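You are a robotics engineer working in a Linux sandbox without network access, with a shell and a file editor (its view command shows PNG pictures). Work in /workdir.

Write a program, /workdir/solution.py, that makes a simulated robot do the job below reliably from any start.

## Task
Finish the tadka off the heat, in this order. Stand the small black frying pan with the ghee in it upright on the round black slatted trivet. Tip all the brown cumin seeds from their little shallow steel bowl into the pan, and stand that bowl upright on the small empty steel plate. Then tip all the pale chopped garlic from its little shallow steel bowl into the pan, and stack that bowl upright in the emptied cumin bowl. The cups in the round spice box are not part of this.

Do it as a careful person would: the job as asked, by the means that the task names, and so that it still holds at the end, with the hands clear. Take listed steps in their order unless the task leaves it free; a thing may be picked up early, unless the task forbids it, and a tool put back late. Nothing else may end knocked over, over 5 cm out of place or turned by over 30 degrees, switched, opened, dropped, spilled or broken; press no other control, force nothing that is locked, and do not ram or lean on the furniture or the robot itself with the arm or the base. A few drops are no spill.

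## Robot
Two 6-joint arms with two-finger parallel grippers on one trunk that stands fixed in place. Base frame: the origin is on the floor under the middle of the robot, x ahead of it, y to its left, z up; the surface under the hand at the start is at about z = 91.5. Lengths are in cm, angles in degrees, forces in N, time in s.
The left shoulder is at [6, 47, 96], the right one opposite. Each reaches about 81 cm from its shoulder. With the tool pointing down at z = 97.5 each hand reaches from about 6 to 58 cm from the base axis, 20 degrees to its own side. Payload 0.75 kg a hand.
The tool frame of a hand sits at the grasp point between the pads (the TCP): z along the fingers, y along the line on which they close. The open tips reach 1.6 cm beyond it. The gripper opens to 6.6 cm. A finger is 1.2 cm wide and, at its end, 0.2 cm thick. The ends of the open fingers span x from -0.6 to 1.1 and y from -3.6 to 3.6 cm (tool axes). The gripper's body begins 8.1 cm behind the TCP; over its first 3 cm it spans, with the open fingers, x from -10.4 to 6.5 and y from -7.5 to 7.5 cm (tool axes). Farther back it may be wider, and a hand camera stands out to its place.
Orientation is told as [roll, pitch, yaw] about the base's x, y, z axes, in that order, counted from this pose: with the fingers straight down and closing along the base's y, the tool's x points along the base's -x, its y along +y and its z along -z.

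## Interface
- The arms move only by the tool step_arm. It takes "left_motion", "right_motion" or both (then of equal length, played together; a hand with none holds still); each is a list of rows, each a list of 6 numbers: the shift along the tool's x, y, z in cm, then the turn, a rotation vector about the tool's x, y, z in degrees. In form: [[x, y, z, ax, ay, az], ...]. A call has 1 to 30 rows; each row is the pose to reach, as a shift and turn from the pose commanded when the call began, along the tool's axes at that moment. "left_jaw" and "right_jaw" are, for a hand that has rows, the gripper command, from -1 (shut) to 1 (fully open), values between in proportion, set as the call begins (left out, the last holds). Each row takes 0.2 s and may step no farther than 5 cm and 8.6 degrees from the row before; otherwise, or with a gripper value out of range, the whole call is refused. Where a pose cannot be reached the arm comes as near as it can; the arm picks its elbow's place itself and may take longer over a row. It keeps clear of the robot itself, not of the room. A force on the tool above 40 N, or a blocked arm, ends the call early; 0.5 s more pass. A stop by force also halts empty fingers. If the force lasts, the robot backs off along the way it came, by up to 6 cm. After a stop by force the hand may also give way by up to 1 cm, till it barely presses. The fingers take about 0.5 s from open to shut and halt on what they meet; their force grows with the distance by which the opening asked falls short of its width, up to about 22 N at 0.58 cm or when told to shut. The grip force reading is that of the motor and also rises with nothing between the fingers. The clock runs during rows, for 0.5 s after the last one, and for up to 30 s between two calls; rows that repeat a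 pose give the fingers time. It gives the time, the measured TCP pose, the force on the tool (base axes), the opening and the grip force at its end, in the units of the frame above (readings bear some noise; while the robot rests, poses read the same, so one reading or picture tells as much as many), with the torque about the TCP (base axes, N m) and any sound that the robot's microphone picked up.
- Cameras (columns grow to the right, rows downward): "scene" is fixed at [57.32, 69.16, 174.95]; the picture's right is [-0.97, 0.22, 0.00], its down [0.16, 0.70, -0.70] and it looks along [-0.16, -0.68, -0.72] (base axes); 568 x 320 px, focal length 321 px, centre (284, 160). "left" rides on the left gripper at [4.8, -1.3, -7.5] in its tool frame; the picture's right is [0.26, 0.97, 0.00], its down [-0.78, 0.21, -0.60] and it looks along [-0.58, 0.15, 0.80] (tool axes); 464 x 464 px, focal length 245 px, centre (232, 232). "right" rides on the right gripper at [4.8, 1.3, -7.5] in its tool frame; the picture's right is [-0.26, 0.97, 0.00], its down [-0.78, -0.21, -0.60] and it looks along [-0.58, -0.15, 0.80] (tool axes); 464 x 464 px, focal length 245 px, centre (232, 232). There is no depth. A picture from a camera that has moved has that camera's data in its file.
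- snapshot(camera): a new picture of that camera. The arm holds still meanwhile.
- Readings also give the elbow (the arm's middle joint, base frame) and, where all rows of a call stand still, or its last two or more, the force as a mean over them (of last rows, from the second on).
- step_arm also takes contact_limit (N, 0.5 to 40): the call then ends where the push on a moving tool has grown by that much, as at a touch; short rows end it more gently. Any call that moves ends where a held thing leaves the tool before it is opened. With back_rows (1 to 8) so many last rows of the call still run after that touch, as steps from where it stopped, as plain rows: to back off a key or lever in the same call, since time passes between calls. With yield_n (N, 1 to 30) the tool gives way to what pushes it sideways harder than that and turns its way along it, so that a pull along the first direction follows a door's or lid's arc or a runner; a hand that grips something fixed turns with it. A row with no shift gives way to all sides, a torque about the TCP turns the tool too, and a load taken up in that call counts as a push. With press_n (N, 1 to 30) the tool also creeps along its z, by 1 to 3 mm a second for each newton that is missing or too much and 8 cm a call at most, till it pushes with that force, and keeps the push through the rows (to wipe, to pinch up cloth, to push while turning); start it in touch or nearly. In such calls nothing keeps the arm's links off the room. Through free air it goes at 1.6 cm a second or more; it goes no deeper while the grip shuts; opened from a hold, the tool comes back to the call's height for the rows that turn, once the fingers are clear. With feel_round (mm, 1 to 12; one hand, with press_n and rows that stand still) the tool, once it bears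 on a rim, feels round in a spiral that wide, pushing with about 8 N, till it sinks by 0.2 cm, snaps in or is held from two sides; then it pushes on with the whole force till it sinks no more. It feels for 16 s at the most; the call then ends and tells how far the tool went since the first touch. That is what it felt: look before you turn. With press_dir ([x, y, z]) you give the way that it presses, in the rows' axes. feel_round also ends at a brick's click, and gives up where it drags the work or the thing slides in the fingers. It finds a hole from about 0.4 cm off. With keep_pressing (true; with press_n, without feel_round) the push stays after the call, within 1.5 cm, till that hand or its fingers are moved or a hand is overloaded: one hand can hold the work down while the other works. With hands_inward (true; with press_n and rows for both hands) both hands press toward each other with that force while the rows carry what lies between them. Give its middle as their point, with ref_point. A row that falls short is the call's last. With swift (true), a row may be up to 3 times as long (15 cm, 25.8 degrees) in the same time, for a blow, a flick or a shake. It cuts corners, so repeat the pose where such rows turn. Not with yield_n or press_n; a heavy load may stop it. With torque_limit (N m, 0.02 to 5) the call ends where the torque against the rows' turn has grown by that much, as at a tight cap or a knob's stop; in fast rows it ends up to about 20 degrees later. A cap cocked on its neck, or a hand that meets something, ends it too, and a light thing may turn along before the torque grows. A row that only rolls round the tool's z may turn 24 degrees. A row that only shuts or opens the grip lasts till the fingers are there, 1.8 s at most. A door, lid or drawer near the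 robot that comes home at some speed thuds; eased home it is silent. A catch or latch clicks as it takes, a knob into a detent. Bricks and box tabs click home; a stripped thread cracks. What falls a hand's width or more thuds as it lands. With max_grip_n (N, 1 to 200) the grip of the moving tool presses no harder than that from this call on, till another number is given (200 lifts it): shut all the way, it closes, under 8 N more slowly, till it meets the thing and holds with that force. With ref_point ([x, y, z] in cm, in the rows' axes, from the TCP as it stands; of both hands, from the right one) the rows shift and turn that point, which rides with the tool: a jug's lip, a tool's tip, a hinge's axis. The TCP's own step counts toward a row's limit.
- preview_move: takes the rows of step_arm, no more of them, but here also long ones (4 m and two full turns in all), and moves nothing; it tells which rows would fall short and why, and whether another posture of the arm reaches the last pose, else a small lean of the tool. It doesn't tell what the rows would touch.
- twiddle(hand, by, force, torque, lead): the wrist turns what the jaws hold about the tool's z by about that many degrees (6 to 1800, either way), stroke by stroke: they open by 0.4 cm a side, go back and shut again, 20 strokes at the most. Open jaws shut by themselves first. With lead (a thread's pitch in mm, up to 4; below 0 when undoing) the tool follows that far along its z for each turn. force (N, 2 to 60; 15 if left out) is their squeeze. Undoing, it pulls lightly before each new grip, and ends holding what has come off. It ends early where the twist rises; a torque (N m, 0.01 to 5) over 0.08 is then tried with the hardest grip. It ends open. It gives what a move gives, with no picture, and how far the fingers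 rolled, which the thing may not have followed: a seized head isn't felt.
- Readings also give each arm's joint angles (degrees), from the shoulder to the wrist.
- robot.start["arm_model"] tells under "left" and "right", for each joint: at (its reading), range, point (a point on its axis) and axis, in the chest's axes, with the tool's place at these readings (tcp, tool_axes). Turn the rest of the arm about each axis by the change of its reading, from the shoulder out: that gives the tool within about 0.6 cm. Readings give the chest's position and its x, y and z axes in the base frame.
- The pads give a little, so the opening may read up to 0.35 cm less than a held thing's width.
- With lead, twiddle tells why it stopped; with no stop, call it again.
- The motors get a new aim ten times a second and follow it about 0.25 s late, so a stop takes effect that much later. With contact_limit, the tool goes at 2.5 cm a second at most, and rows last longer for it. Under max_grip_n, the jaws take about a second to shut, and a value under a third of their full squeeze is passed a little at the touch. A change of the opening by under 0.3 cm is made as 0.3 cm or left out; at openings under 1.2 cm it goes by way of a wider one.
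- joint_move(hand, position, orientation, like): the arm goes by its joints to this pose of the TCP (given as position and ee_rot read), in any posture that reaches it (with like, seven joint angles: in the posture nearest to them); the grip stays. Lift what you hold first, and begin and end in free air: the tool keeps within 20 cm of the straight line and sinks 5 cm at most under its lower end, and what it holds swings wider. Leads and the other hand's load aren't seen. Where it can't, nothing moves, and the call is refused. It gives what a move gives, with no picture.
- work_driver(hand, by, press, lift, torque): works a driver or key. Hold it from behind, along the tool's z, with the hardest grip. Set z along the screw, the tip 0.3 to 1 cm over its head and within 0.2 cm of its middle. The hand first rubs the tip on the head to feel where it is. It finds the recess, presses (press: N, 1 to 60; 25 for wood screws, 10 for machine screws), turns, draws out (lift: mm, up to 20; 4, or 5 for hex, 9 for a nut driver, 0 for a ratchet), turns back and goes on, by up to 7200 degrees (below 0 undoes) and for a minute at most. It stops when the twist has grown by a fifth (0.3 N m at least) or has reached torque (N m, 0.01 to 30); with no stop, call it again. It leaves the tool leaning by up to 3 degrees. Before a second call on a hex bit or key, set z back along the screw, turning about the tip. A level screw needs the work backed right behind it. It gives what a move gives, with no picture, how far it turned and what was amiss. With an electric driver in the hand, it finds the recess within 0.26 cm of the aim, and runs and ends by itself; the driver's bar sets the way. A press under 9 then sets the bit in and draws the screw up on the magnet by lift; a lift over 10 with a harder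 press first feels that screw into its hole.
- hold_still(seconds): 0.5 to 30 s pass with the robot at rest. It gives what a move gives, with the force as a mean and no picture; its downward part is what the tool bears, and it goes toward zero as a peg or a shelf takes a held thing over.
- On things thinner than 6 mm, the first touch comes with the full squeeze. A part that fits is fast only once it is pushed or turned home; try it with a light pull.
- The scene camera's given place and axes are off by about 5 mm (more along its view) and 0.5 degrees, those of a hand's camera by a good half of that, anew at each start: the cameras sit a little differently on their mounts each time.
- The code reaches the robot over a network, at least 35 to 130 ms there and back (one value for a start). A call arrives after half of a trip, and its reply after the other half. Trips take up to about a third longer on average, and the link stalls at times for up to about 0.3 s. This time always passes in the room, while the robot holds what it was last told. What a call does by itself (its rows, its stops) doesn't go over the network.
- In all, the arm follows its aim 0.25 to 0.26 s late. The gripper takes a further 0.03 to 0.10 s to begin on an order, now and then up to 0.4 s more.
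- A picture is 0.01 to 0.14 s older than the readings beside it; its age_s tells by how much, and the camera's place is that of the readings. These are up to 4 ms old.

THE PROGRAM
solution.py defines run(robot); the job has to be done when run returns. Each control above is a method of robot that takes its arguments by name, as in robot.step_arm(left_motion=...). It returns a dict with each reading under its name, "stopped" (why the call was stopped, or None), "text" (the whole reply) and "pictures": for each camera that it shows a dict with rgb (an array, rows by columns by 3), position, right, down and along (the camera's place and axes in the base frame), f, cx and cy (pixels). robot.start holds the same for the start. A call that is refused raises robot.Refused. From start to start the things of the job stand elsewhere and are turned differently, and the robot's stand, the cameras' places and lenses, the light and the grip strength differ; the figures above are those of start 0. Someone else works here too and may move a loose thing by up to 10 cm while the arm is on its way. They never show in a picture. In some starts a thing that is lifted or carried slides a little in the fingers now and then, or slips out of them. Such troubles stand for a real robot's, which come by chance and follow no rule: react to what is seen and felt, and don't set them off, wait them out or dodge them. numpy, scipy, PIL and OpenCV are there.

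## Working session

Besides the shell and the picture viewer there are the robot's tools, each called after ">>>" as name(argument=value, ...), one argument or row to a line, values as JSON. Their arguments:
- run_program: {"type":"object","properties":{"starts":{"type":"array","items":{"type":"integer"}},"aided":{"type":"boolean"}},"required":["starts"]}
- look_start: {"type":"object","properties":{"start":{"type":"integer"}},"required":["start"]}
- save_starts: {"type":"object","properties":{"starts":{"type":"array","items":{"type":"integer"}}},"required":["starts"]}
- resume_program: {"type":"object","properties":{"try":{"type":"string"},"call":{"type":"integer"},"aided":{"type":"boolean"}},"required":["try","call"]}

Start 0 reads:
time_s: 0.0
left_position: [30.0, 46.99, 115.84]
left_ee_rot: [0.1, 0.3, 0.1]
left_force: [0.1, 0.4, -0.2]
left_wrist_torque: [-0.02, -0.09, 0.01]
left_finger_gap: 6.59
left_grasp_force: 0.0
left_joint angles: [0.1, -19.3, 0.0, 90.8, -0.1, 108.9, 0.1]
left_elbow: [1.71, 47.01, 126.29]
right_position: [30.08, -46.96, 115.82]
right_ee_rot: [0.1, 0.3, -0.1]
right_force: [0.7, -0.1, 0.2]
right_wrist_torque: [0.0, 0.03, 0.01]
right_finger_gap: 6.59
right_grasp_force: 0.0
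right_joint angles: [0.0, -19.2, 0.0, 90.7, 0.1, 108.9, 0.1]
right_elbow: [1.79, -46.99, 126.28]
chest position: [0.01, -0.01, 96.0]
chest axes: [[1.0, 0.0, 0.0], [0.0, 1.0, 0.0], [0.0, 0.0, 1.0]]
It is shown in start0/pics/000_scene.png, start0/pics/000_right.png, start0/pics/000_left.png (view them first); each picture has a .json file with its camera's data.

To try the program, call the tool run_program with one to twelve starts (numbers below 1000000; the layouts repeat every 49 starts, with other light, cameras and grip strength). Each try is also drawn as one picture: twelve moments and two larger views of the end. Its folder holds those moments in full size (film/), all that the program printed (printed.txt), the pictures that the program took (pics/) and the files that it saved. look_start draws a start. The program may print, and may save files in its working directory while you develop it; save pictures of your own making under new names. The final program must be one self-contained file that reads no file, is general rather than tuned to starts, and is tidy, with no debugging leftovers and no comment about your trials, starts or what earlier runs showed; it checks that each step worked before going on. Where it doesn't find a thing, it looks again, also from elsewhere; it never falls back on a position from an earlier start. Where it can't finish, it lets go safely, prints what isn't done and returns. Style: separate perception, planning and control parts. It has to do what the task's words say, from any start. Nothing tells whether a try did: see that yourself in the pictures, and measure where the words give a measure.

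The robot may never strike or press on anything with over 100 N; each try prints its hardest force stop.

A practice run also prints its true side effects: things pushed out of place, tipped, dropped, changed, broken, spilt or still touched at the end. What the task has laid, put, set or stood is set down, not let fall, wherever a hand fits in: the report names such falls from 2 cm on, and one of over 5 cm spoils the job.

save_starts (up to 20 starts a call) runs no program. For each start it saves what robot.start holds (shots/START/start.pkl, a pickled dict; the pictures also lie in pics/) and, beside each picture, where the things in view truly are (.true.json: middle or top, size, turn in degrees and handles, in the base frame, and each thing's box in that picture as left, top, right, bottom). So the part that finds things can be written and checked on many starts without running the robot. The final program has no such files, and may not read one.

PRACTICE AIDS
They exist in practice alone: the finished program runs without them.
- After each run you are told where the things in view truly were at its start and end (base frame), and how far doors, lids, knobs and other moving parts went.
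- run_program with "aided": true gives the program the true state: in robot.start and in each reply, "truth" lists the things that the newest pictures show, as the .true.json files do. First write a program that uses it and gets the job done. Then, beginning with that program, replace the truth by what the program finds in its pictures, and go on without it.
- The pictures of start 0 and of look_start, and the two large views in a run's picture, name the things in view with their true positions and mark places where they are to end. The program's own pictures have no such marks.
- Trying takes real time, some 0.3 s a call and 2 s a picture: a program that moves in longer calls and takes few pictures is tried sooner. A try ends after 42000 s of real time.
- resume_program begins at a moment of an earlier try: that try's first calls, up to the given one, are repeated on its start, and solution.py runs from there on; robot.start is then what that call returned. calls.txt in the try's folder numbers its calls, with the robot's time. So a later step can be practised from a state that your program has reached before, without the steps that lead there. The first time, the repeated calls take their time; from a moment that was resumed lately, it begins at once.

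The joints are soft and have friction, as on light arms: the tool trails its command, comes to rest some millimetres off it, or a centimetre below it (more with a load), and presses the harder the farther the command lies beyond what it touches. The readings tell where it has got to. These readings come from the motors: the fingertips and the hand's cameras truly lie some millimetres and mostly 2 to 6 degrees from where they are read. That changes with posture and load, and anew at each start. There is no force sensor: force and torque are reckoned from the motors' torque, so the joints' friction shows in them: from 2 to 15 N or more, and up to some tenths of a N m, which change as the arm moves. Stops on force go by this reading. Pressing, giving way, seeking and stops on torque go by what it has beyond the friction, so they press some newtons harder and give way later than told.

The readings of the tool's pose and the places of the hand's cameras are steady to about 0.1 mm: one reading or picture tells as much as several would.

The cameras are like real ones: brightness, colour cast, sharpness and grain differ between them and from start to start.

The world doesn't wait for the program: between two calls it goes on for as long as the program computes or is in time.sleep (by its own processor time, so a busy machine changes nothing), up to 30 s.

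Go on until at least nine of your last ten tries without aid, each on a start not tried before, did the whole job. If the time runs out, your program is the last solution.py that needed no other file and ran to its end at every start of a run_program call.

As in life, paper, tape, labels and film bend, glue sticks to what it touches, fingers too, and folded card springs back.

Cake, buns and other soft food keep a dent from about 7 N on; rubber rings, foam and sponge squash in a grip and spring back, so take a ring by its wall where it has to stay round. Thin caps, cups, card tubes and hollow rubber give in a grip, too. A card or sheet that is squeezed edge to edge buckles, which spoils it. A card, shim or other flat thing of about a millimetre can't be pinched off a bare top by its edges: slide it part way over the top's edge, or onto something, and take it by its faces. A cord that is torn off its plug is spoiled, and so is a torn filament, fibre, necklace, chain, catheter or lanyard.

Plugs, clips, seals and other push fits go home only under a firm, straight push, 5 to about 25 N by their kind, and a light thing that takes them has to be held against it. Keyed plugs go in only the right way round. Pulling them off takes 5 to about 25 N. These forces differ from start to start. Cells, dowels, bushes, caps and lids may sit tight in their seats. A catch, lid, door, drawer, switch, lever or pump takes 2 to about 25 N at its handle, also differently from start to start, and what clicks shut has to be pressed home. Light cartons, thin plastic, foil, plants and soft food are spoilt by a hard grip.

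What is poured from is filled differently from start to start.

```bash
cd /workdir; ls -laR . | head -50; nproc; free -g; python3 -c "import numpy, scipy, cv2, PIL; print(numpy.__version__, scipy.__version__, cv2.__version__, PIL.__version__)"; python3 --version; pip list 2>/dev/null
```

```text
.:
total 16
drwxr-xr-x  4 agent agent 4096 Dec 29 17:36 .
drwxr-xr-x 22 root  root  4096 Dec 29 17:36 ..
drwxr-xr-x  2 agent agent 4096 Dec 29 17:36 pics
drwxr-xr-x  3 agent agent 4096 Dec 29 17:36 start0

./pics:
total 8
drwxr-xr-x 2 agent agent 4096 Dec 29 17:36 .
drwxr-xr-x 4 agent agent 4096 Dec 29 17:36 ..

./start0:
total 12
drwxr-xr-x 3 agent agent 4096 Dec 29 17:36 .
drwxr-xr-x 4 agent agent 4096 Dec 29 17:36 ..
drwxr-xr-x 2 agent agent 4096 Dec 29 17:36 pics

./start0/pics:
total 908
drwxr-xr-x 2 agent agent   4096 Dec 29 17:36 .
drwxr-xr-x 3 agent agent   4096 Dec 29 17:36 ..
-rw-r--r-- 1 agent agent    196 Jan  1  1970 000_left.json
-rw-r--r-- 1 agent agent 262130 Jan  1  1970 000_left.png
-rw-r--r-- 1 agent agent    197 Jan  1  1970 000_right.json
-rw-r--r-- 1 agent agent 343083 Jan  1  1970 000_right.png
-rw-r--r-- 1 agent agent    196 Jan  1  1970 000_scene.json
-rw-r--r-- 1 agent agent 300135 Jan  1  1970 000_scene.png
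2
               total        used        free      shared  buff/cache   available
Mem:               3           0           3           0           0           3
Swap:              0           0           0
2.3.5 1.16.1 4.12.0 12.3.0
Python 3.13.15
```

View /workdir/start0/pics/000_scene.png

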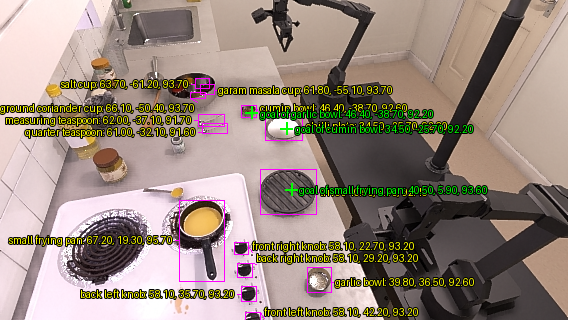

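View /workdir/start0/pics/000_right.png

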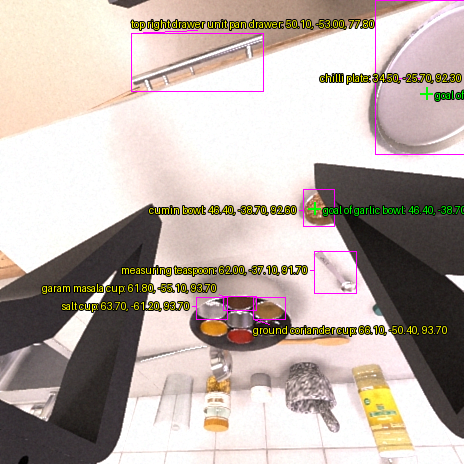

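View /workdir/start0/pics/000_left.png

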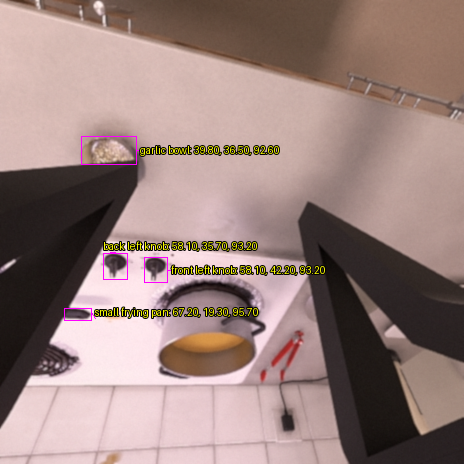

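>>> save_starts(
  starts=[0,1,2,3,4,5,6,7,8,9,10,11,12,13,14,15,16,17,18,19],
)

```text
shots/0: start.pkl, pics/000_scene.true.json, pics/000_right.true.json, pics/000_left.true.json
shots/1: start.pkl, pics/000_scene.true.json, pics/000_right.true.json, pics/000_left.true.json
shots/2: start.pkl, pics/000_scene.true.json, pics/000_right.true.json, pics/000_left.true.json
shots/3: start.pkl, pics/000_scene.true.json, pics/000_right.true.json, pics/000_left.true.json
shots/4: start.pkl, pics/000_scene.true.json, pics/000_right.true.json, pics/000_left.true.json
shots/5: start.pkl, pics/000_scene.true.json, pics/000_right.true.json, pics/000_left.true.json
shots/6: start.pkl, pics/000_scene.true.json, pics/000_right.true.json, pics/000_left.true.json
shots/7: start.pkl, pics/000_scene.true.json, pics/000_right.true.json, pics/000_left.true.json
shots/8: start.pkl, pics/000_scene.true.json, pics/000_right.true.json, pics/000_left.true.json
shots/9: start.pkl, pics/000_scene.true.json, pics/000_right.true.json, pics/000_left.true.json
shots/10: start.pkl, pics/000_scene.true.json, pics/000_right.true.json, pics/000_left.true.json
shots/11: start.pkl, pics/000_scene.true.json, pics/000_right.true.json, pics/000_left.true.json
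shots/12: start.pkl, pics/000_scene.true.json, pics/000_right.true.json, pics/000_left.true.json
shots/13: start.pkl, pics/000_scene.true.json, pics/000_right.true.json, pics/000_left.true.json
shots/14: start.pkl, pics/000_scene.true.json, pics/000_right.true.json, pics/000_left.true.json
shots/15: start.pkl, pics/000_scene.true.json, pics/000_right.true.json, pics/000_left.true.json
shots/16: start.pkl, pics/000_scene.true.json, pics/000_right.true.json, pics/000_left.true.json
shots/17: start.pkl, pics/000_scene.true.json, pics/000_right.true.json, pics/000_left.true.json
shots/18: start.pkl, pics/000_scene.true.json, pics/000_right.true.json, pics/000_left.true.json
shots/19: start.pkl, pics/000_scene.true.json, pics/000_right.true.json, pics/000_left.true.json
```

```bash
cd /workdir; cat start0/pics/*.json; ls -R shots | head -40
```

```text
{"position": [25.21, 45.53, 123.26], "right": [-0.2572, 0.9663, 0.0036], "down": [0.7791, 0.2052, 0.5924], "along": [0.5717, 0.1551, -0.8057], "f": 244.6, "cx": 232.0, "cy": 232.0, "age_s": 0.023}{"position": [25.34, -45.62, 123.31], "right": [0.2578, 0.9662, 0.0001], "down": [0.7787, -0.2078, 0.5919], "along": [0.5719, -0.1526, -0.806], "f": 244.6, "cx": 232.0, "cy": 232.0, "age_s": 0.023}{"position": [57.32, 69.16, 174.95], "right": [-0.9744, 0.2247, 0.0], "down": [0.1615, 0.7004, -0.6953], "along": [-0.1563, -0.6775, -0.7187], "f": 320.7, "cx": 284.0, "cy": 160.0, "age_s": 0.099}shots:
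0
1
10
11
12
13
14
15
16
17
18
19
2
3
4
5
6
7
8
9

shots/0:
pics
start.pkl

shots/0/pics:
000_left.json
000_left.png
000_left.true.json
000_right.json
000_right.png
000_right.true.json
000_scene.json
000_scene.png
000_scene.true.json

shots/1:
pics
start.pkl
```

```bash
cd /workdir; cat shots/0/pics/000_scene.true.json; echo; python3 -c "
import pickle
s=pickle.load(open('shots/0/start.pkl','rb'))
for k,v in s.items():
    if k=='pictures':
        for c,p in v.items(): print(c,{a:(b.shape if hasattr(b,'shape') and b.ndim==3 else b) for a,b in p.items()})
    else: print(k,repr(v))
"
```

```text
{"time_s": 0.0, "things": [{"name": "small frying pan", "centre": [67.2, 19.3, 95.7], "size": [26.0, 12.7, 5.0], "yaw": 96.0, "tilt": 0, "foot_top_z": [93.1, 98.2], "handles": [[66.5, 26.7, 97.2]], "box": [179, 200, 224, 281]}, {"name": "trivet", "centre": [40.5, 5.9, 92.4], "size": [18.0, 18.0, 1.8], "yaw": -65.0, "tilt": 0, "foot_top_z": [91.5, 93.3], "box": [260, 169, 316, 214]}, {"name": "cumin bowl", "centre": [46.4, -38.7, 92.6], "size": [6.2, 6.2, 2.2], "yaw": -86.0, "tilt": 0, "foot_top_z": [91.5, 93.7], "box": [241, 105, 256, 117]}, {"name": "chilli plate", "centre": [34.5, -25.7, 92.3], "size": [14.4, 14.0, 1.5], "yaw": 80.0, "tilt": 0, "foot_top_z": [91.5, 93.0], "box": [265, 115, 302, 140]}, {"name": "garlic bowl", "centre": [39.8, 36.5, 92.6], "size": [6.2, 6.2, 2.2], "yaw": 4.0, "tilt": 0, "foot_top_z": [91.5, 93.7], "box": [307, 267, 331, 292]}, {"name": "front left knob", "centre": [58.1, 42.2, 93.2], "handles": [[58.1, 42.2, 94.0]], "moves": "turns", "axis": [0.0, 0.0, -1.0], "pivot": [58.1, 42.2, 92.2], "now": 0.0, "shut_open": [0.0, 180.0], "box": [245, 312, 260, 320]}, {"name": "back left knob", "centre": [58.1, 35.7, 93.2], "handles": [[58.1, 35.7, 94.0]],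 "moves": "turns", "axis": [0.0, 0.0, -1.0], "pivot": [58.1, 35.7, 92.2], "now": 0.0, "shut_open": [0.0, 180.0], "box": [241, 286, 256, 301]}, {"name": "garam masala cup", "centre": [61.8, -55.1, 93.7], "size": [6.0, 5.8, 3.6], "yaw": -90.0, "tilt": 0, "foot_top_z": [91.9, 95.5], "box": [200, 84, 214, 94]}, {"name": "back right knob", "centre": [58.1, 29.2, 93.2], "handles": [[58.1, 29.2, 94.0]], "moves": "turns", "axis": [0.0, 0.0, -1.0], "pivot": [58.1, 29.2, 92.2], "now": 0.0, "shut_open": [0.0, 180.0], "box": [237, 263, 252, 277]}, {"name": "measuring teaspoon", "centre": [62.0, -37.1, 91.7], "size": [11.8, 2.7, 1.4], "yaw": -152.0, "tilt": 7, "foot_top_z": [90.2, 93.1], "handles": [[61.5, -37.4, 92.2]], "box": [198, 114, 224, 126]}, {"name": "quarter teaspoon", "centre": [61.0, -32.1, 91.6], "size": [10.3, 1.7, 0.9], "yaw": -158.0, "tilt": 5, "foot_top_z": [90.7, 92.5], "handles": [[61.0, -32.1, 92.0]], "box": [202, 123, 227, 133]}, {"name": "ground coriander cup", "centre": [66.1, -50.4, 93.7], "size": [6.0, 5.8, 3.6], "yaw": -90.0, "tilt": 0, "foot_top_z": [91.9, 95.5], "box": [190, 92, 205, 98]}, {"name": "salt cup", "centre": [63.7, -61.2, 93.7], "size": [6.0, 5.8, 3.6], "yaw": -90.0, "tilt": 0, "foot_top_z": [91.9, 95.5], "box": [195, 78, 209, 88]}, {"name": "top right drawer unit pan drawer", "centre": [50.1, -53.0, 77.8], "handles": [[25.7, -53.0, 79.7]], "moves": "slides", "axis": [-1.0, 0.0, 0.0], "now": 0.0, "shut_open": [0.0, 47.5]}, {"name": "front right knob", "centre": [58.1, 22.7, 93.2], "handles": [[58.1, 22.7, 94.0]], "moves": "turns", "axis": [0.0, 0.0, -1.0], "pivot": [58.1, 22.7, 92.2], "now": 0.0, "shut_open": [0.0, 180.0], "box": [234, 242, 248, 254]}]}
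stopped None
text 'time_s: 0.0\nleft_position: [30.0, 46.99, 115.84]\nleft_ee_rot: [0.1, 0.3, 0.1]\nleft_force: [0.1, 0.4, -0.2]\nleft_wrist_torque: [-0.02, -0.09, 0.01]\nleft_finger_gap: 6.59\nleft_grasp_force: 0.0\nleft_joint angles: [0.1, -19.3, 0.0, 90.8, -0.1, 108.9, 0.1]\nleft_elbow: [1.71, 47.01, 126.29]\nright_position: [30.08, -46.96, 115.82]\nright_ee_rot: [0.1, 0.3, -0.1]\nright_force: [0.7, -0.1, 0.2]\nright_wrist_torque: [0.0, 0.03, 0.01]\nright_finger_gap: 6.59\nright_grasp_force: 0.0\nright_joint angles: [0.0, -19.2, 0.0, 90.7, 0.1, 108.9, 0.1]\nright_elbow: [1.79, -46.99, 126.28]\nchest position: [0.01, -0.01, 96.0]\nchest axes: [[1.0, 0.0, 0.0], [0.0, 1.0, 0.0], [0.0, 0.0, 1.0]]'
time_s 0.0
left_position [30.0, 46.99, 115.84]
left_ee_rot [0.1, 0.3, 0.1]
left_force [0.1, 0.4, -0.2]
left_wrist_torque [-0.02, -0.09, 0.01]
left_finger_gap 6.59
left_grasp_force 0.0
left_joint angles [0.1, -19.3, 0.0, 90.8, -0.1, 108.9, 0.1]
left_elbow [1.71, 47.01, 126.29]
right_position [30.08, -46.96, 115.82]
right_ee_rot [0.1, 0.3, -0.1]
right_force [0.7, -0.1, 0.2]
right_wrist_torque [0.0, 0.03, 0.01]
right_finger_gap 6.59
right_grasp_force 0.0
right_joint angles [0.0, -19.2, 0.0, 90.7, 0.1, 108.9, 0.1]
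right_elbow [1.79, -46.99, 126.28]
chest position [0.01, -0.01, 96.0]
chest axes [[1.0, 0.0, 0.0], [0.0, 1.0, 0.0], [0.0, 0.0, 1.0]]
scene {'position': array([ 57.32,  69.16, 174.95]), 'right': array([-0.9744,  0.2247,  0.    ]), 'down': array([ 0.1615,  0.7004, -0.6953]), 'along': array([-0.1563, -0.6775, -0.7187]), 'f': 320.7, 'cx': 284.0, 'cy': 160.0, 'age_s': 0.099, 'rgb': (320, 568, 3)}
right {'position': array([ 25.34, -45.62, 123.31]), 'right': array([2.578e-01, 9.662e-01, 1.000e-04]), 'down': array([ 0.7787, -0.2078,  0.5919]), 'along': array([ 0.5719, -0.1526, -0.806 ]), 'f': 244.6, 'cx': 232.0, 'cy': 232.0, 'age_s': 0.023, 'rgb': (464, 464, 3)}
left {'position': array([ 25.21,  45.53, 123.26]), 'right': array([-0.2572,  0.9663,  0.0036]), 'down': array([0.7791, 0.2052, 0.5924]), 'along': array([ 0.5717,  0.1551, -0.8057]), 'f': 244.6, 'cx': 232.0, 'cy': 232.0, 'age_s': 0.023, 'rgb': (464, 464, 3)}
arm_model {'left': {'at': [0.1, -19.33, 0.0, 90.82, -0.1, 108.89, 0.1], 'range': [[-175.0, 175.0], [-104.0, 70.0], [0.0, 0.0], [2.0, 178.0], [-175.0, 175.0], [-105.0, 126.0], [-175.0, 175.0]], 'point': [[6.0, 47.0, -4.81], [6.0, 47.0, 0.0], [6.0, 47.0, 0.0], [1.69, 47.01, 30.28], [20.66, 46.97, 36.63], [30.14, 46.96, 39.8], [30.07, 46.98, 29.33]], 'axis': [[0.0, 0.0, -1.0], [0.0017, 1.0, 0.0], [0.0, 0.0, 0.0], [0.0017, 1.0, 0.0], [-0.9483, 0.0016, -0.3173], [0.0012, 1.0, 0.0017], [0.0068, -0.0017, 1.0]], 'slides': [False, False, False, False, False, False, False], 'tcp': [30.01, 46.99, 19.83], 'tool_axes': [[-1.0, -0.0014, 0.006], [-0.0014, 1.0, 0.0017], [-0.006, 0.0017, -1.0]]}, 'right': {'at': [0.01, -19.19, 0.0, 90.73, 0.07, 108.85, 0.1], 'range': [[-175.0, 175.0], [-104.0, 70.0], [0.0, 0.0], [2.0, 178.0], [-175.0, 175.0], [-105.0, 126.0], [-175.0, 175.0]], 'point':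 [[6.0, -47.0, -4.81], [6.0, -47.0, 0.0], [6.0, -47.0, 0.0], [1.76, -47.0, 30.29], [20.73, -47.0, 36.63], [30.22, -46.99, 39.79], [30.15, -46.98, 29.32]], 'axis': [[0.0, 0.0, 1.0], [-0.0003, 1.0, 0.0], [0.0, 0.0, 0.0], [-0.0003, 1.0, 0.0], [0.9485, 0.0002, 0.3168], [-0.0007, 1.0, 0.0012], [-0.0067, 0.0012, -1.0]], 'slides': [False, False, False, False, False, False, False], 'tcp': [30.09, -46.97, 19.82], 'tool_axes': [[-1.0, 0.0019, 0.0059], [0.0019, 1.0, 0.0012], [-0.0059, 0.0012, -1.0]]}}
```

>>> save_starts(
  starts=[20,21,22,23,24,25,26,27,28,29,30,31,32,33,34,35,36,37,38,39],
)

```text
shots/20: start.pkl, pics/000_scene.true.json, pics/000_right.true.json, pics/000_left.true.json
shots/21: start.pkl, pics/000_scene.true.json, pics/000_right.true.json, pics/000_left.true.json
shots/22: start.pkl, pics/000_scene.true.json, pics/000_right.true.json, pics/000_left.true.json
shots/23: start.pkl, pics/000_scene.true.json, pics/000_right.true.json, pics/000_left.true.json
shots/24: start.pkl, pics/000_scene.true.json, pics/000_right.true.json, pics/000_left.true.json
shots/25: start.pkl, pics/000_scene.true.json, pics/000_right.true.json, pics/000_left.true.json
shots/26: start.pkl, pics/000_scene.true.json, pics/000_right.true.json, pics/000_left.true.json
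shots/27: start.pkl, pics/000_scene.true.json, pics/000_right.true.json, pics/000_left.true.json
shots/28: start.pkl, pics/000_scene.true.json, pics/000_right.true.json, pics/000_left.true.json
shots/29: start.pkl, pics/000_scene.true.json, pics/000_right.true.json, pics/000_left.true.json
shots/30: start.pkl, pics/000_scene.true.json, pics/000_right.true.json, pics/000_left.true.json
shots/31: start.pkl, pics/000_scene.true.json, pics/000_right.true.json, pics/000_left.true.json
shots/32: start.pkl, pics/000_scene.true.json, pics/000_right.true.json, pics/000_left.true.json
shots/33: start.pkl, pics/000_scene.true.json, pics/000_right.true.json, pics/000_left.true.json
shots/34: start.pkl, pics/000_scene.true.json, pics/000_right.true.json, pics/000_left.true.json
shots/35: start.pkl, pics/000_scene.true.json, pics/000_right.true.json, pics/000_left.true.json
shots/36: start.pkl, pics/000_scene.true.json, pics/000_right.true.json, pics/000_left.true.json
shots/37: start.pkl, pics/000_scene.true.json, pics/000_right.true.json, pics/000_left.true.json
shots/38: start.pkl, pics/000_scene.true.json, pics/000_right.true.json, pics/000_left.true.json
shots/39: start.pkl, pics/000_scene.true.json, pics/000_right.true.json, pics/000_left.true.json
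```

```bash
cd /workdir; mkdir -p dev; cat > dev/common.py <<'E'
import pickle, json, numpy as np, cv2, glob, os
def load(s):
    st=pickle.load(open(f'/workdir/shots/{s}/start.pkl','rb'))
    tr={}
    for c in ('scene','left','right'):
        for t in json.load(open(f'/workdir/shots/{s}/pics/000_{c}.true.json'))['things']:
            tr.setdefault(t['name'],t)
    return st,tr
def save(name,img): cv2.imwrite(name,cv2.cvtColor(np.ascontiguousarray(img),cv2.COLOR_RGB2BGR))
def sheet(imgs,cols):
    h=max(i.shape[0] for i in imgs); w=max(i.shape[1] for i in imgs)
    rows=(len(imgs)+cols-1)//cols
    out=np.zeros((rows*h,cols*w,3),np.uint8)
    for k,i in enumerate(imgs): out[k//cols*h:k//cols*h+i.shape[0],k%cols*w:k%cols*w+i.shape[1]]=i
    return out
E
cd dev; python3 -c "
from common import *
for s in range(40):
    st,tr=load(s)
    o=f'{s:2d} '
    for n in ('small frying pan','trivet','cumin bowl','chilli plate','garlic bowl'):
        t=tr.get(n)
        o+=f'| {t[\"centre\"]} {t[\"size\"]} ' + (f'{t[\"yaw\"]} ' if 'pan' in n else '') if t else '| none '
    print(o.replace(', ',','))
names=set()
for s in range(40): names|=set(load(s)[1])
print(names)
for k in range(4):
    ims=[]
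    for s in range(k*9,k*9+9):
        im=load(s)[0]['pictures']['scene']['rgb'].copy(); cv2.putText(im,str(s),(5,20),0,0.7,(255,0,0),2); ims.append(im)
    save(f'sheet{k}.png',sheet(ims,3))
"
```

```text
 0 | [67.2,19.3,95.7] [26.0,12.7,5.0] 96.0 | [40.5,5.9,92.4] [18.0,18.0,1.8] | [46.4,-38.7,92.6] [6.2,6.2,2.2] | [34.5,-25.7,92.3] [14.4,14.0,1.5] | [39.8,36.5,92.6] [6.2,6.2,2.2] 
 1 | [62.2,19.3,95.7] [26.0,12.7,5.0] 96.0 | [31.4,15.6,92.4] [18.0,18.0,1.8] | [43.4,-31.6,92.6] [6.2,6.2,2.2] | [34.6,-15.6,92.3] [14.4,14.0,1.5] | [40.5,35.6,92.6] [6.2,6.2,2.2] 
 2 | [67.2,19.3,95.7] [26.0,12.7,5.0] 96.0 | [42.3,-1.7,92.4] [18.0,18.0,1.8] | [50.5,-23.3,92.6] [6.2,6.2,2.2] | [36.8,-21.7,92.3] [14.4,14.0,1.5] | [42.1,19.9,92.6] [6.2,6.2,2.2] 
 3 | [62.2,14.3,95.7] [26.0,12.7,5.0] 95.0 | [32.6,-7.2,92.4] [18.0,18.0,1.8] | [44.9,-34.3,92.6] [6.2,6.2,2.2] | [30.5,-31.7,92.3] [14.4,14.0,1.5] | [44.8,26.3,92.6] [6.2,6.2,2.2] 
 4 | [67.2,19.3,95.7] [26.0,12.7,5.0] 96.0 | [42.4,16.3,92.4] [18.0,18.0,1.8] | [47.0,-38.6,92.6] [6.2,6.2,2.2] | [43.0,-16.0,92.3] [14.4,14.0,1.5] | [49.8,33.2,92.6] [6.2,6.2,2.2] 
 5 | [62.2,14.3,95.7] [26.0,12.7,5.0] 96.0 | [34.1,-1.4,92.4] [18.0,18.0,1.8] | [42.3,-39.1,92.6] [6.2,6.2,2.2] | [30.6,-24.9,92.3] [14.4,14.0,1.5] | [31.1,28.8,92.6] [6.2,6.2,2.2] 
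 6 | [62.2,14.3,95.7] [26.0,12.7,5.0] 96.0 | [40.0,1.4,92.5] [18.0,18.0,1.8] | [45.9,-18.3,92.6] [6.2,6.2,2.2] | [28.7,-32.6,92.3] [14.4,14.0,1.5] | [30.5,23.0,92.6] [6.2,6.2,2.2] 
 7 | [67.2,24.3,95.7] [26.0,12.7,5.0] 96.0 | [43.6,10.0,92.4] [18.0,18.0,1.8] | [43.8,-33.4,92.6] [6.2,6.2,2.2] | [38.7,-10.1,92.3] [14.4,14.0,1.5] | [42.9,30.0,92.6] [6.2,6.2,2.2] 
 8 | [67.2,19.3,95.7] [26.0,12.7,5.0] 96.0 | [38.0,-1.5,92.4] [18.0,18.0,1.8] | [41.9,-35.8,92.6] [6.2,6.2,2.2] | [39.4,-22.1,92.3] [14.4,14.0,1.5] | [36.6,21.4,92.6] [6.2,6.2,2.2] 
 9 | [62.2,24.3,95.7] [26.0,12.7,5.0] 96.0 | [32.8,9.3,92.4] [18.0,18.0,1.8] | [44.1,-19.9,92.6] [6.2,6.2,2.2] | [29.9,-13.2,92.3] [14.4,14.0,1.5] | [30.1,26.2,92.6] [6.2,6.2,2.2] 
10 | [72.2,24.3,95.7] [26.0,12.7,5.0] 96.0 | [48.8,17.5,92.4] [18.0,18.0,1.8] | [51.0,-31.9,92.6] [6.2,6.2,2.2] | [39.3,-13.4,92.3] [14.4,14.0,1.5] | [54.0,43.2,92.6] [6.2,6.2,2.2] 
11 | [62.2,14.3,95.7] [26.0,12.7,5.0] 95.0 | [38.5,-1.0,92.4] [18.0,18.0,1.8] | [41.4,-35.2,92.6] [6.2,6.2,2.2] | [41.6,-20.5,92.3] [14.4,14.0,1.5] | [30.4,23.9,92.6] [6.2,6.2,2.2] 
12 | [67.2,19.3,95.7] [26.0,12.7,5.0] 96.0 | [44.4,6.2,92.5] [18.0,18.0,1.8] | [49.1,-31.5,92.6] [6.2,6.2,2.2] | [51.1,-18.0,92.3] [14.4,14.0,1.5] | [48.7,24.0,92.6] [6.2,6.2,2.2] 
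13 | [67.2,19.3,95.7] [26.0,12.7,5.0] 96.0 | [44.3,7.0,92.4] [18.0,18.0,1.8] | [50.2,-33.9,92.6] [6.2,6.2,2.2] | [45.0,-16.7,92.3] [14.4,14.0,1.5] | [45.4,26.1,92.6] [6.2,6.2,2.2] 
14 | [62.2,24.3,95.7] [26.0,12.7,5.0] 96.0 | [31.3,9.9,92.4] [18.0,18.0,1.8] | [40.3,-35.8,92.6] [6.2,6.2,2.2] | [31.1,-10.5,92.3] [14.4,14.0,1.5] | [39.0,34.3,92.6] [6.2,6.2,2.2] 
15 | [62.2,19.3,95.7] [26.0,12.7,5.0] 96.0 | [34.3,6.0,92.4] [18.0,18.0,1.8] | [41.0,-31.9,92.6] [6.2,6.2,2.2] | [39.2,-16.8,92.3] [14.4,14.0,1.5] | [44.6,30.2,92.6] [6.2,6.2,2.2] 
16 | [62.2,24.3,95.7] [26.0,12.7,5.0] 96.0 | [30.0,11.3,92.4] [18.0,18.0,1.8] | [44.2,-32.4,92.6] [6.2,6.2,2.2] | [44.0,-9.3,92.3] [14.4,14.0,1.5] | [34.9,29.5,92.6] [6.2,6.2,2.2] 
17 | [67.2,19.3,95.7] [26.0,12.7,5.0] 96.0 | [39.6,6.5,92.4] [18.0,18.0,1.8] | [46.5,-33.0,92.6] [6.2,6.2,2.2] | [43.0,-16.0,92.3] [14.4,14.0,1.5] | [47.8,31.2,92.6] [6.2,6.2,2.2] 
18 | [62.2,24.3,95.7] [26.0,12.7,5.0] 96.0 | [37.5,10.9,92.4] [18.0,18.0,1.8] | [36.8,-33.4,92.6] [6.2,6.2,2.2] | [30.3,-16.9,92.3] [14.4,14.0,1.5] | [41.5,32.1,92.6] [6.2,6.2,2.2] 
19 | [72.2,24.3,95.7] [26.0,12.7,5.0] 96.0 | [48.4,7.5,92.4] [18.0,18.0,1.8] | [53.2,-26.8,92.6] [6.2,6.2,2.2] | [48.0,-11.0,92.3] [14.4,14.0,1.5] | [44.7,22.8,92.6] [6.2,6.2,2.2] 
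20 | [62.2,34.3,95.7] [26.0,12.7,5.0] 96.0 | [31.8,23.5,92.4] [18.0,18.0,1.8] | [39.0,-16.0,92.6] [6.2,6.2,2.2] | [42.2,-0.9,92.3] [14.4,14.0,1.5] | [27.9,41.9,92.6] [6.2,6.2,2.2] 
21 | [62.2,14.3,95.7] [26.0,12.7,5.0] 96.0 | [39.9,3.8,92.5] [18.0,18.0,1.8] | [37.9,-35.8,92.6] [6.2,6.2,2.2] | [43.3,-20.1,92.3] [14.4,14.0,1.5] | [44.6,30.2,92.6] [6.2,6.2,2.2] 
22 | [67.2,19.3,95.7] [26.0,12.7,5.0] 96.0 | [43.1,6.3,92.4] [18.0,18.0,1.8] | [46.6,-33.4,92.6] [6.2,6.2,2.2] | [45.0,-17.9,92.3] [14.4,14.0,1.5] | [47.2,37.0,92.6] [6.2,6.2,2.2] 
23 | [62.2,24.3,95.7] [26.0,12.7,5.0] 96.0 | [34.5,11.0,92.4] [18.0,18.0,1.8] | [41.8,-17.2,92.6] [6.2,6.2,2.2] | [28.0,-13.5,92.3] [14.4,14.0,1.5] | [40.6,43.8,92.6] [6.2,6.2,2.2] 
24 | [72.2,24.3,95.7] [26.0,12.7,5.0] 96.0 | [43.6,8.4,92.4] [18.0,18.0,1.8] | [48.9,-25.4,92.6] [6.2,6.2,2.2] | [48.0,-11.0,92.3] [14.4,14.0,1.5] | [52.8,24.2,92.6] [6.2,6.2,2.2] 
25 | [62.2,24.3,95.7] [26.0,12.7,5.0] 96.0 | [39.0,18.1,92.4] [18.0,18.0,1.8] | [38.2,-34.5,92.6] [6.2,6.2,2.2] | [41.1,-19.8,92.3] [14.4,14.0,1.5] | [33.8,38.9,92.6] [6.2,6.2,2.2] 
26 | [67.2,19.3,95.7] [26.0,12.7,5.0] 96.0 | [39.4,14.0,92.4] [18.0,18.0,1.8] | [44.3,-35.6,92.6] [6.2,6.2,2.2] | [44.3,-12.8,92.3] [14.4,14.0,1.5] | [39.6,36.2,92.6] [6.2,6.2,2.2] 
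27 | [67.2,19.3,95.7] [26.0,12.7,5.0] 96.0 | [38.5,3.5,92.4] [18.0,18.0,1.8] | [49.2,-30.4,92.6] [6.2,6.2,2.2] | [37.3,-14.4,92.3] [14.4,14.0,1.5] | [48.7,22.7,92.6] [6.2,6.2,2.2] 
28 | [67.2,19.3,95.7] [26.0,12.7,5.0] 96.0 | [39.6,8.6,92.4] [18.0,18.0,1.8] | [37.4,-33.2,92.6] [6.2,6.2,2.2] | [36.2,-17.6,92.3] [14.4,14.0,1.5] | [36.2,34.8,92.6] [6.2,6.2,2.2] 
29 | [72.2,24.3,95.7] [26.0,12.7,5.0] 95.0 | [42.3,2.7,92.4] [18.0,18.0,1.8] | [54.9,-35.4,92.6] [6.2,6.2,2.2] | [43.2,-19.8,92.3] [14.4,14.0,1.5] | [39.8,28.8,92.6] [6.2,6.2,2.2] 
30 | [62.2,14.3,95.7] [26.0,12.7,5.0] 95.0 | [31.5,1.9,92.4] [18.0,18.0,1.8] | [40.6,-39.2,92.6] [6.2,6.2,2.2] | [47.3,-21.8,92.3] [14.4,14.0,1.5] | [32.2,19.7,92.6] [6.2,6.2,2.2] 
31 | [67.2,19.3,95.7] [26.0,12.7,5.0] 96.0 | [36.0,6.0,92.4] [18.0,18.0,1.8] | [49.7,-37.9,92.6] [6.2,6.2,2.2] | [48.4,-18.7,92.3] [14.4,14.0,1.5] | [47.7,34.2,92.6] [6.2,6.2,2.2] 
32 | [67.2,19.3,95.7] [26.0,12.7,5.0] 96.0 | [42.0,3.9,92.4] [18.0,18.0,1.8] | [42.0,-35.5,92.6] [6.2,6.2,2.2] | [34.7,-19.3,92.3] [14.4,14.0,1.5] | [47.2,20.3,92.6] [6.2,6.2,2.2] 
33 | [72.2,24.3,95.7] [26.0,12.7,5.0] 96.0 | [48.2,11.4,92.4] [18.0,18.0,1.8] | [43.9,-27.9,92.6] [6.2,6.2,2.2] | [49.0,-11.2,92.3] [14.4,14.0,1.5] | [51.2,28.7,92.6] [6.2,6.2,2.2] 
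34 | [62.2,19.3,95.7] [26.0,12.7,5.0] 95.0 | [28.6,-2.0,92.4] [18.0,18.0,1.8] | [46.0,-31.5,92.6] [6.2,6.2,2.2] | [29.7,-22.0,92.3] [14.4,14.0,1.5] | [30.0,18.3,92.6] [6.2,6.2,2.2] 
35 | [67.2,19.3,95.7] [26.0,12.7,5.0] 95.0 | [38.1,5.1,92.4] [18.0,18.0,1.8] | [50.0,-26.0,92.6] [6.2,6.2,2.2] | [37.2,-23.9,92.3] [14.4,14.0,1.5] | [46.3,23.6,92.6] [6.2,6.2,2.2] 
36 | [67.2,19.3,95.7] [26.0,12.7,5.0] 96.0 | [38.5,5.2,92.4] [18.0,18.0,1.8] | [48.9,-40.0,92.6] [6.2,6.2,2.2] | [36.6,-17.9,92.3] [14.4,14.0,1.5] | [41.8,38.1,92.6] [6.2,6.2,2.2] 
37 | [62.2,24.3,95.7] [26.0,12.7,5.0] 96.0 | [31.6,9.1,92.4] [18.0,18.0,1.8] | [36.4,-26.0,92.6] [6.2,6.2,2.2] | [32.8,-13.2,92.3] [14.4,14.0,1.5] | [42.4,38.4,92.6] [6.2,6.2,2.2] 
38 | [62.2,14.3,95.7] [26.0,12.7,5.0] 96.0 | [38.0,0.8,92.4] [18.0,18.0,1.8] | [34.7,-34.9,92.6] [6.2,6.2,2.2] | [47.0,-20.5,92.3] [14.4,14.0,1.5] | [40.1,20.7,92.6] [6.2,6.2,2.2] 
39 | [62.2,34.3,95.7] [26.0,12.7,5.0] 96.0 | [36.9,18.4,92.4] [18.0,18.0,1.8] | [38.2,-21.8,92.6] [6.2,6.2,2.2] | [40.7,-2.3,92.3] [14.4,14.0,1.5] | [35.5,33.7,92.6] [6.2,6.2,2.2] 
{'back right knob', 'peppercorns cup', 'garlic bowl', 'front right knob', 'garam masala cup', 'ground coriander cup', 'measuring teaspoon', 'large drip bowl', 'salt cup', 'spare spice cup', 'dal pot', 'top right drawer unit pan drawer', 'cumin bowl', 'turmeric cup', 'front left knob', 'small frying pan', 'round spice box', 'back left knob', 'front right coil', 'front left coil', 'chilli plate', 'quarter teaspoon', 'trivet'}
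```

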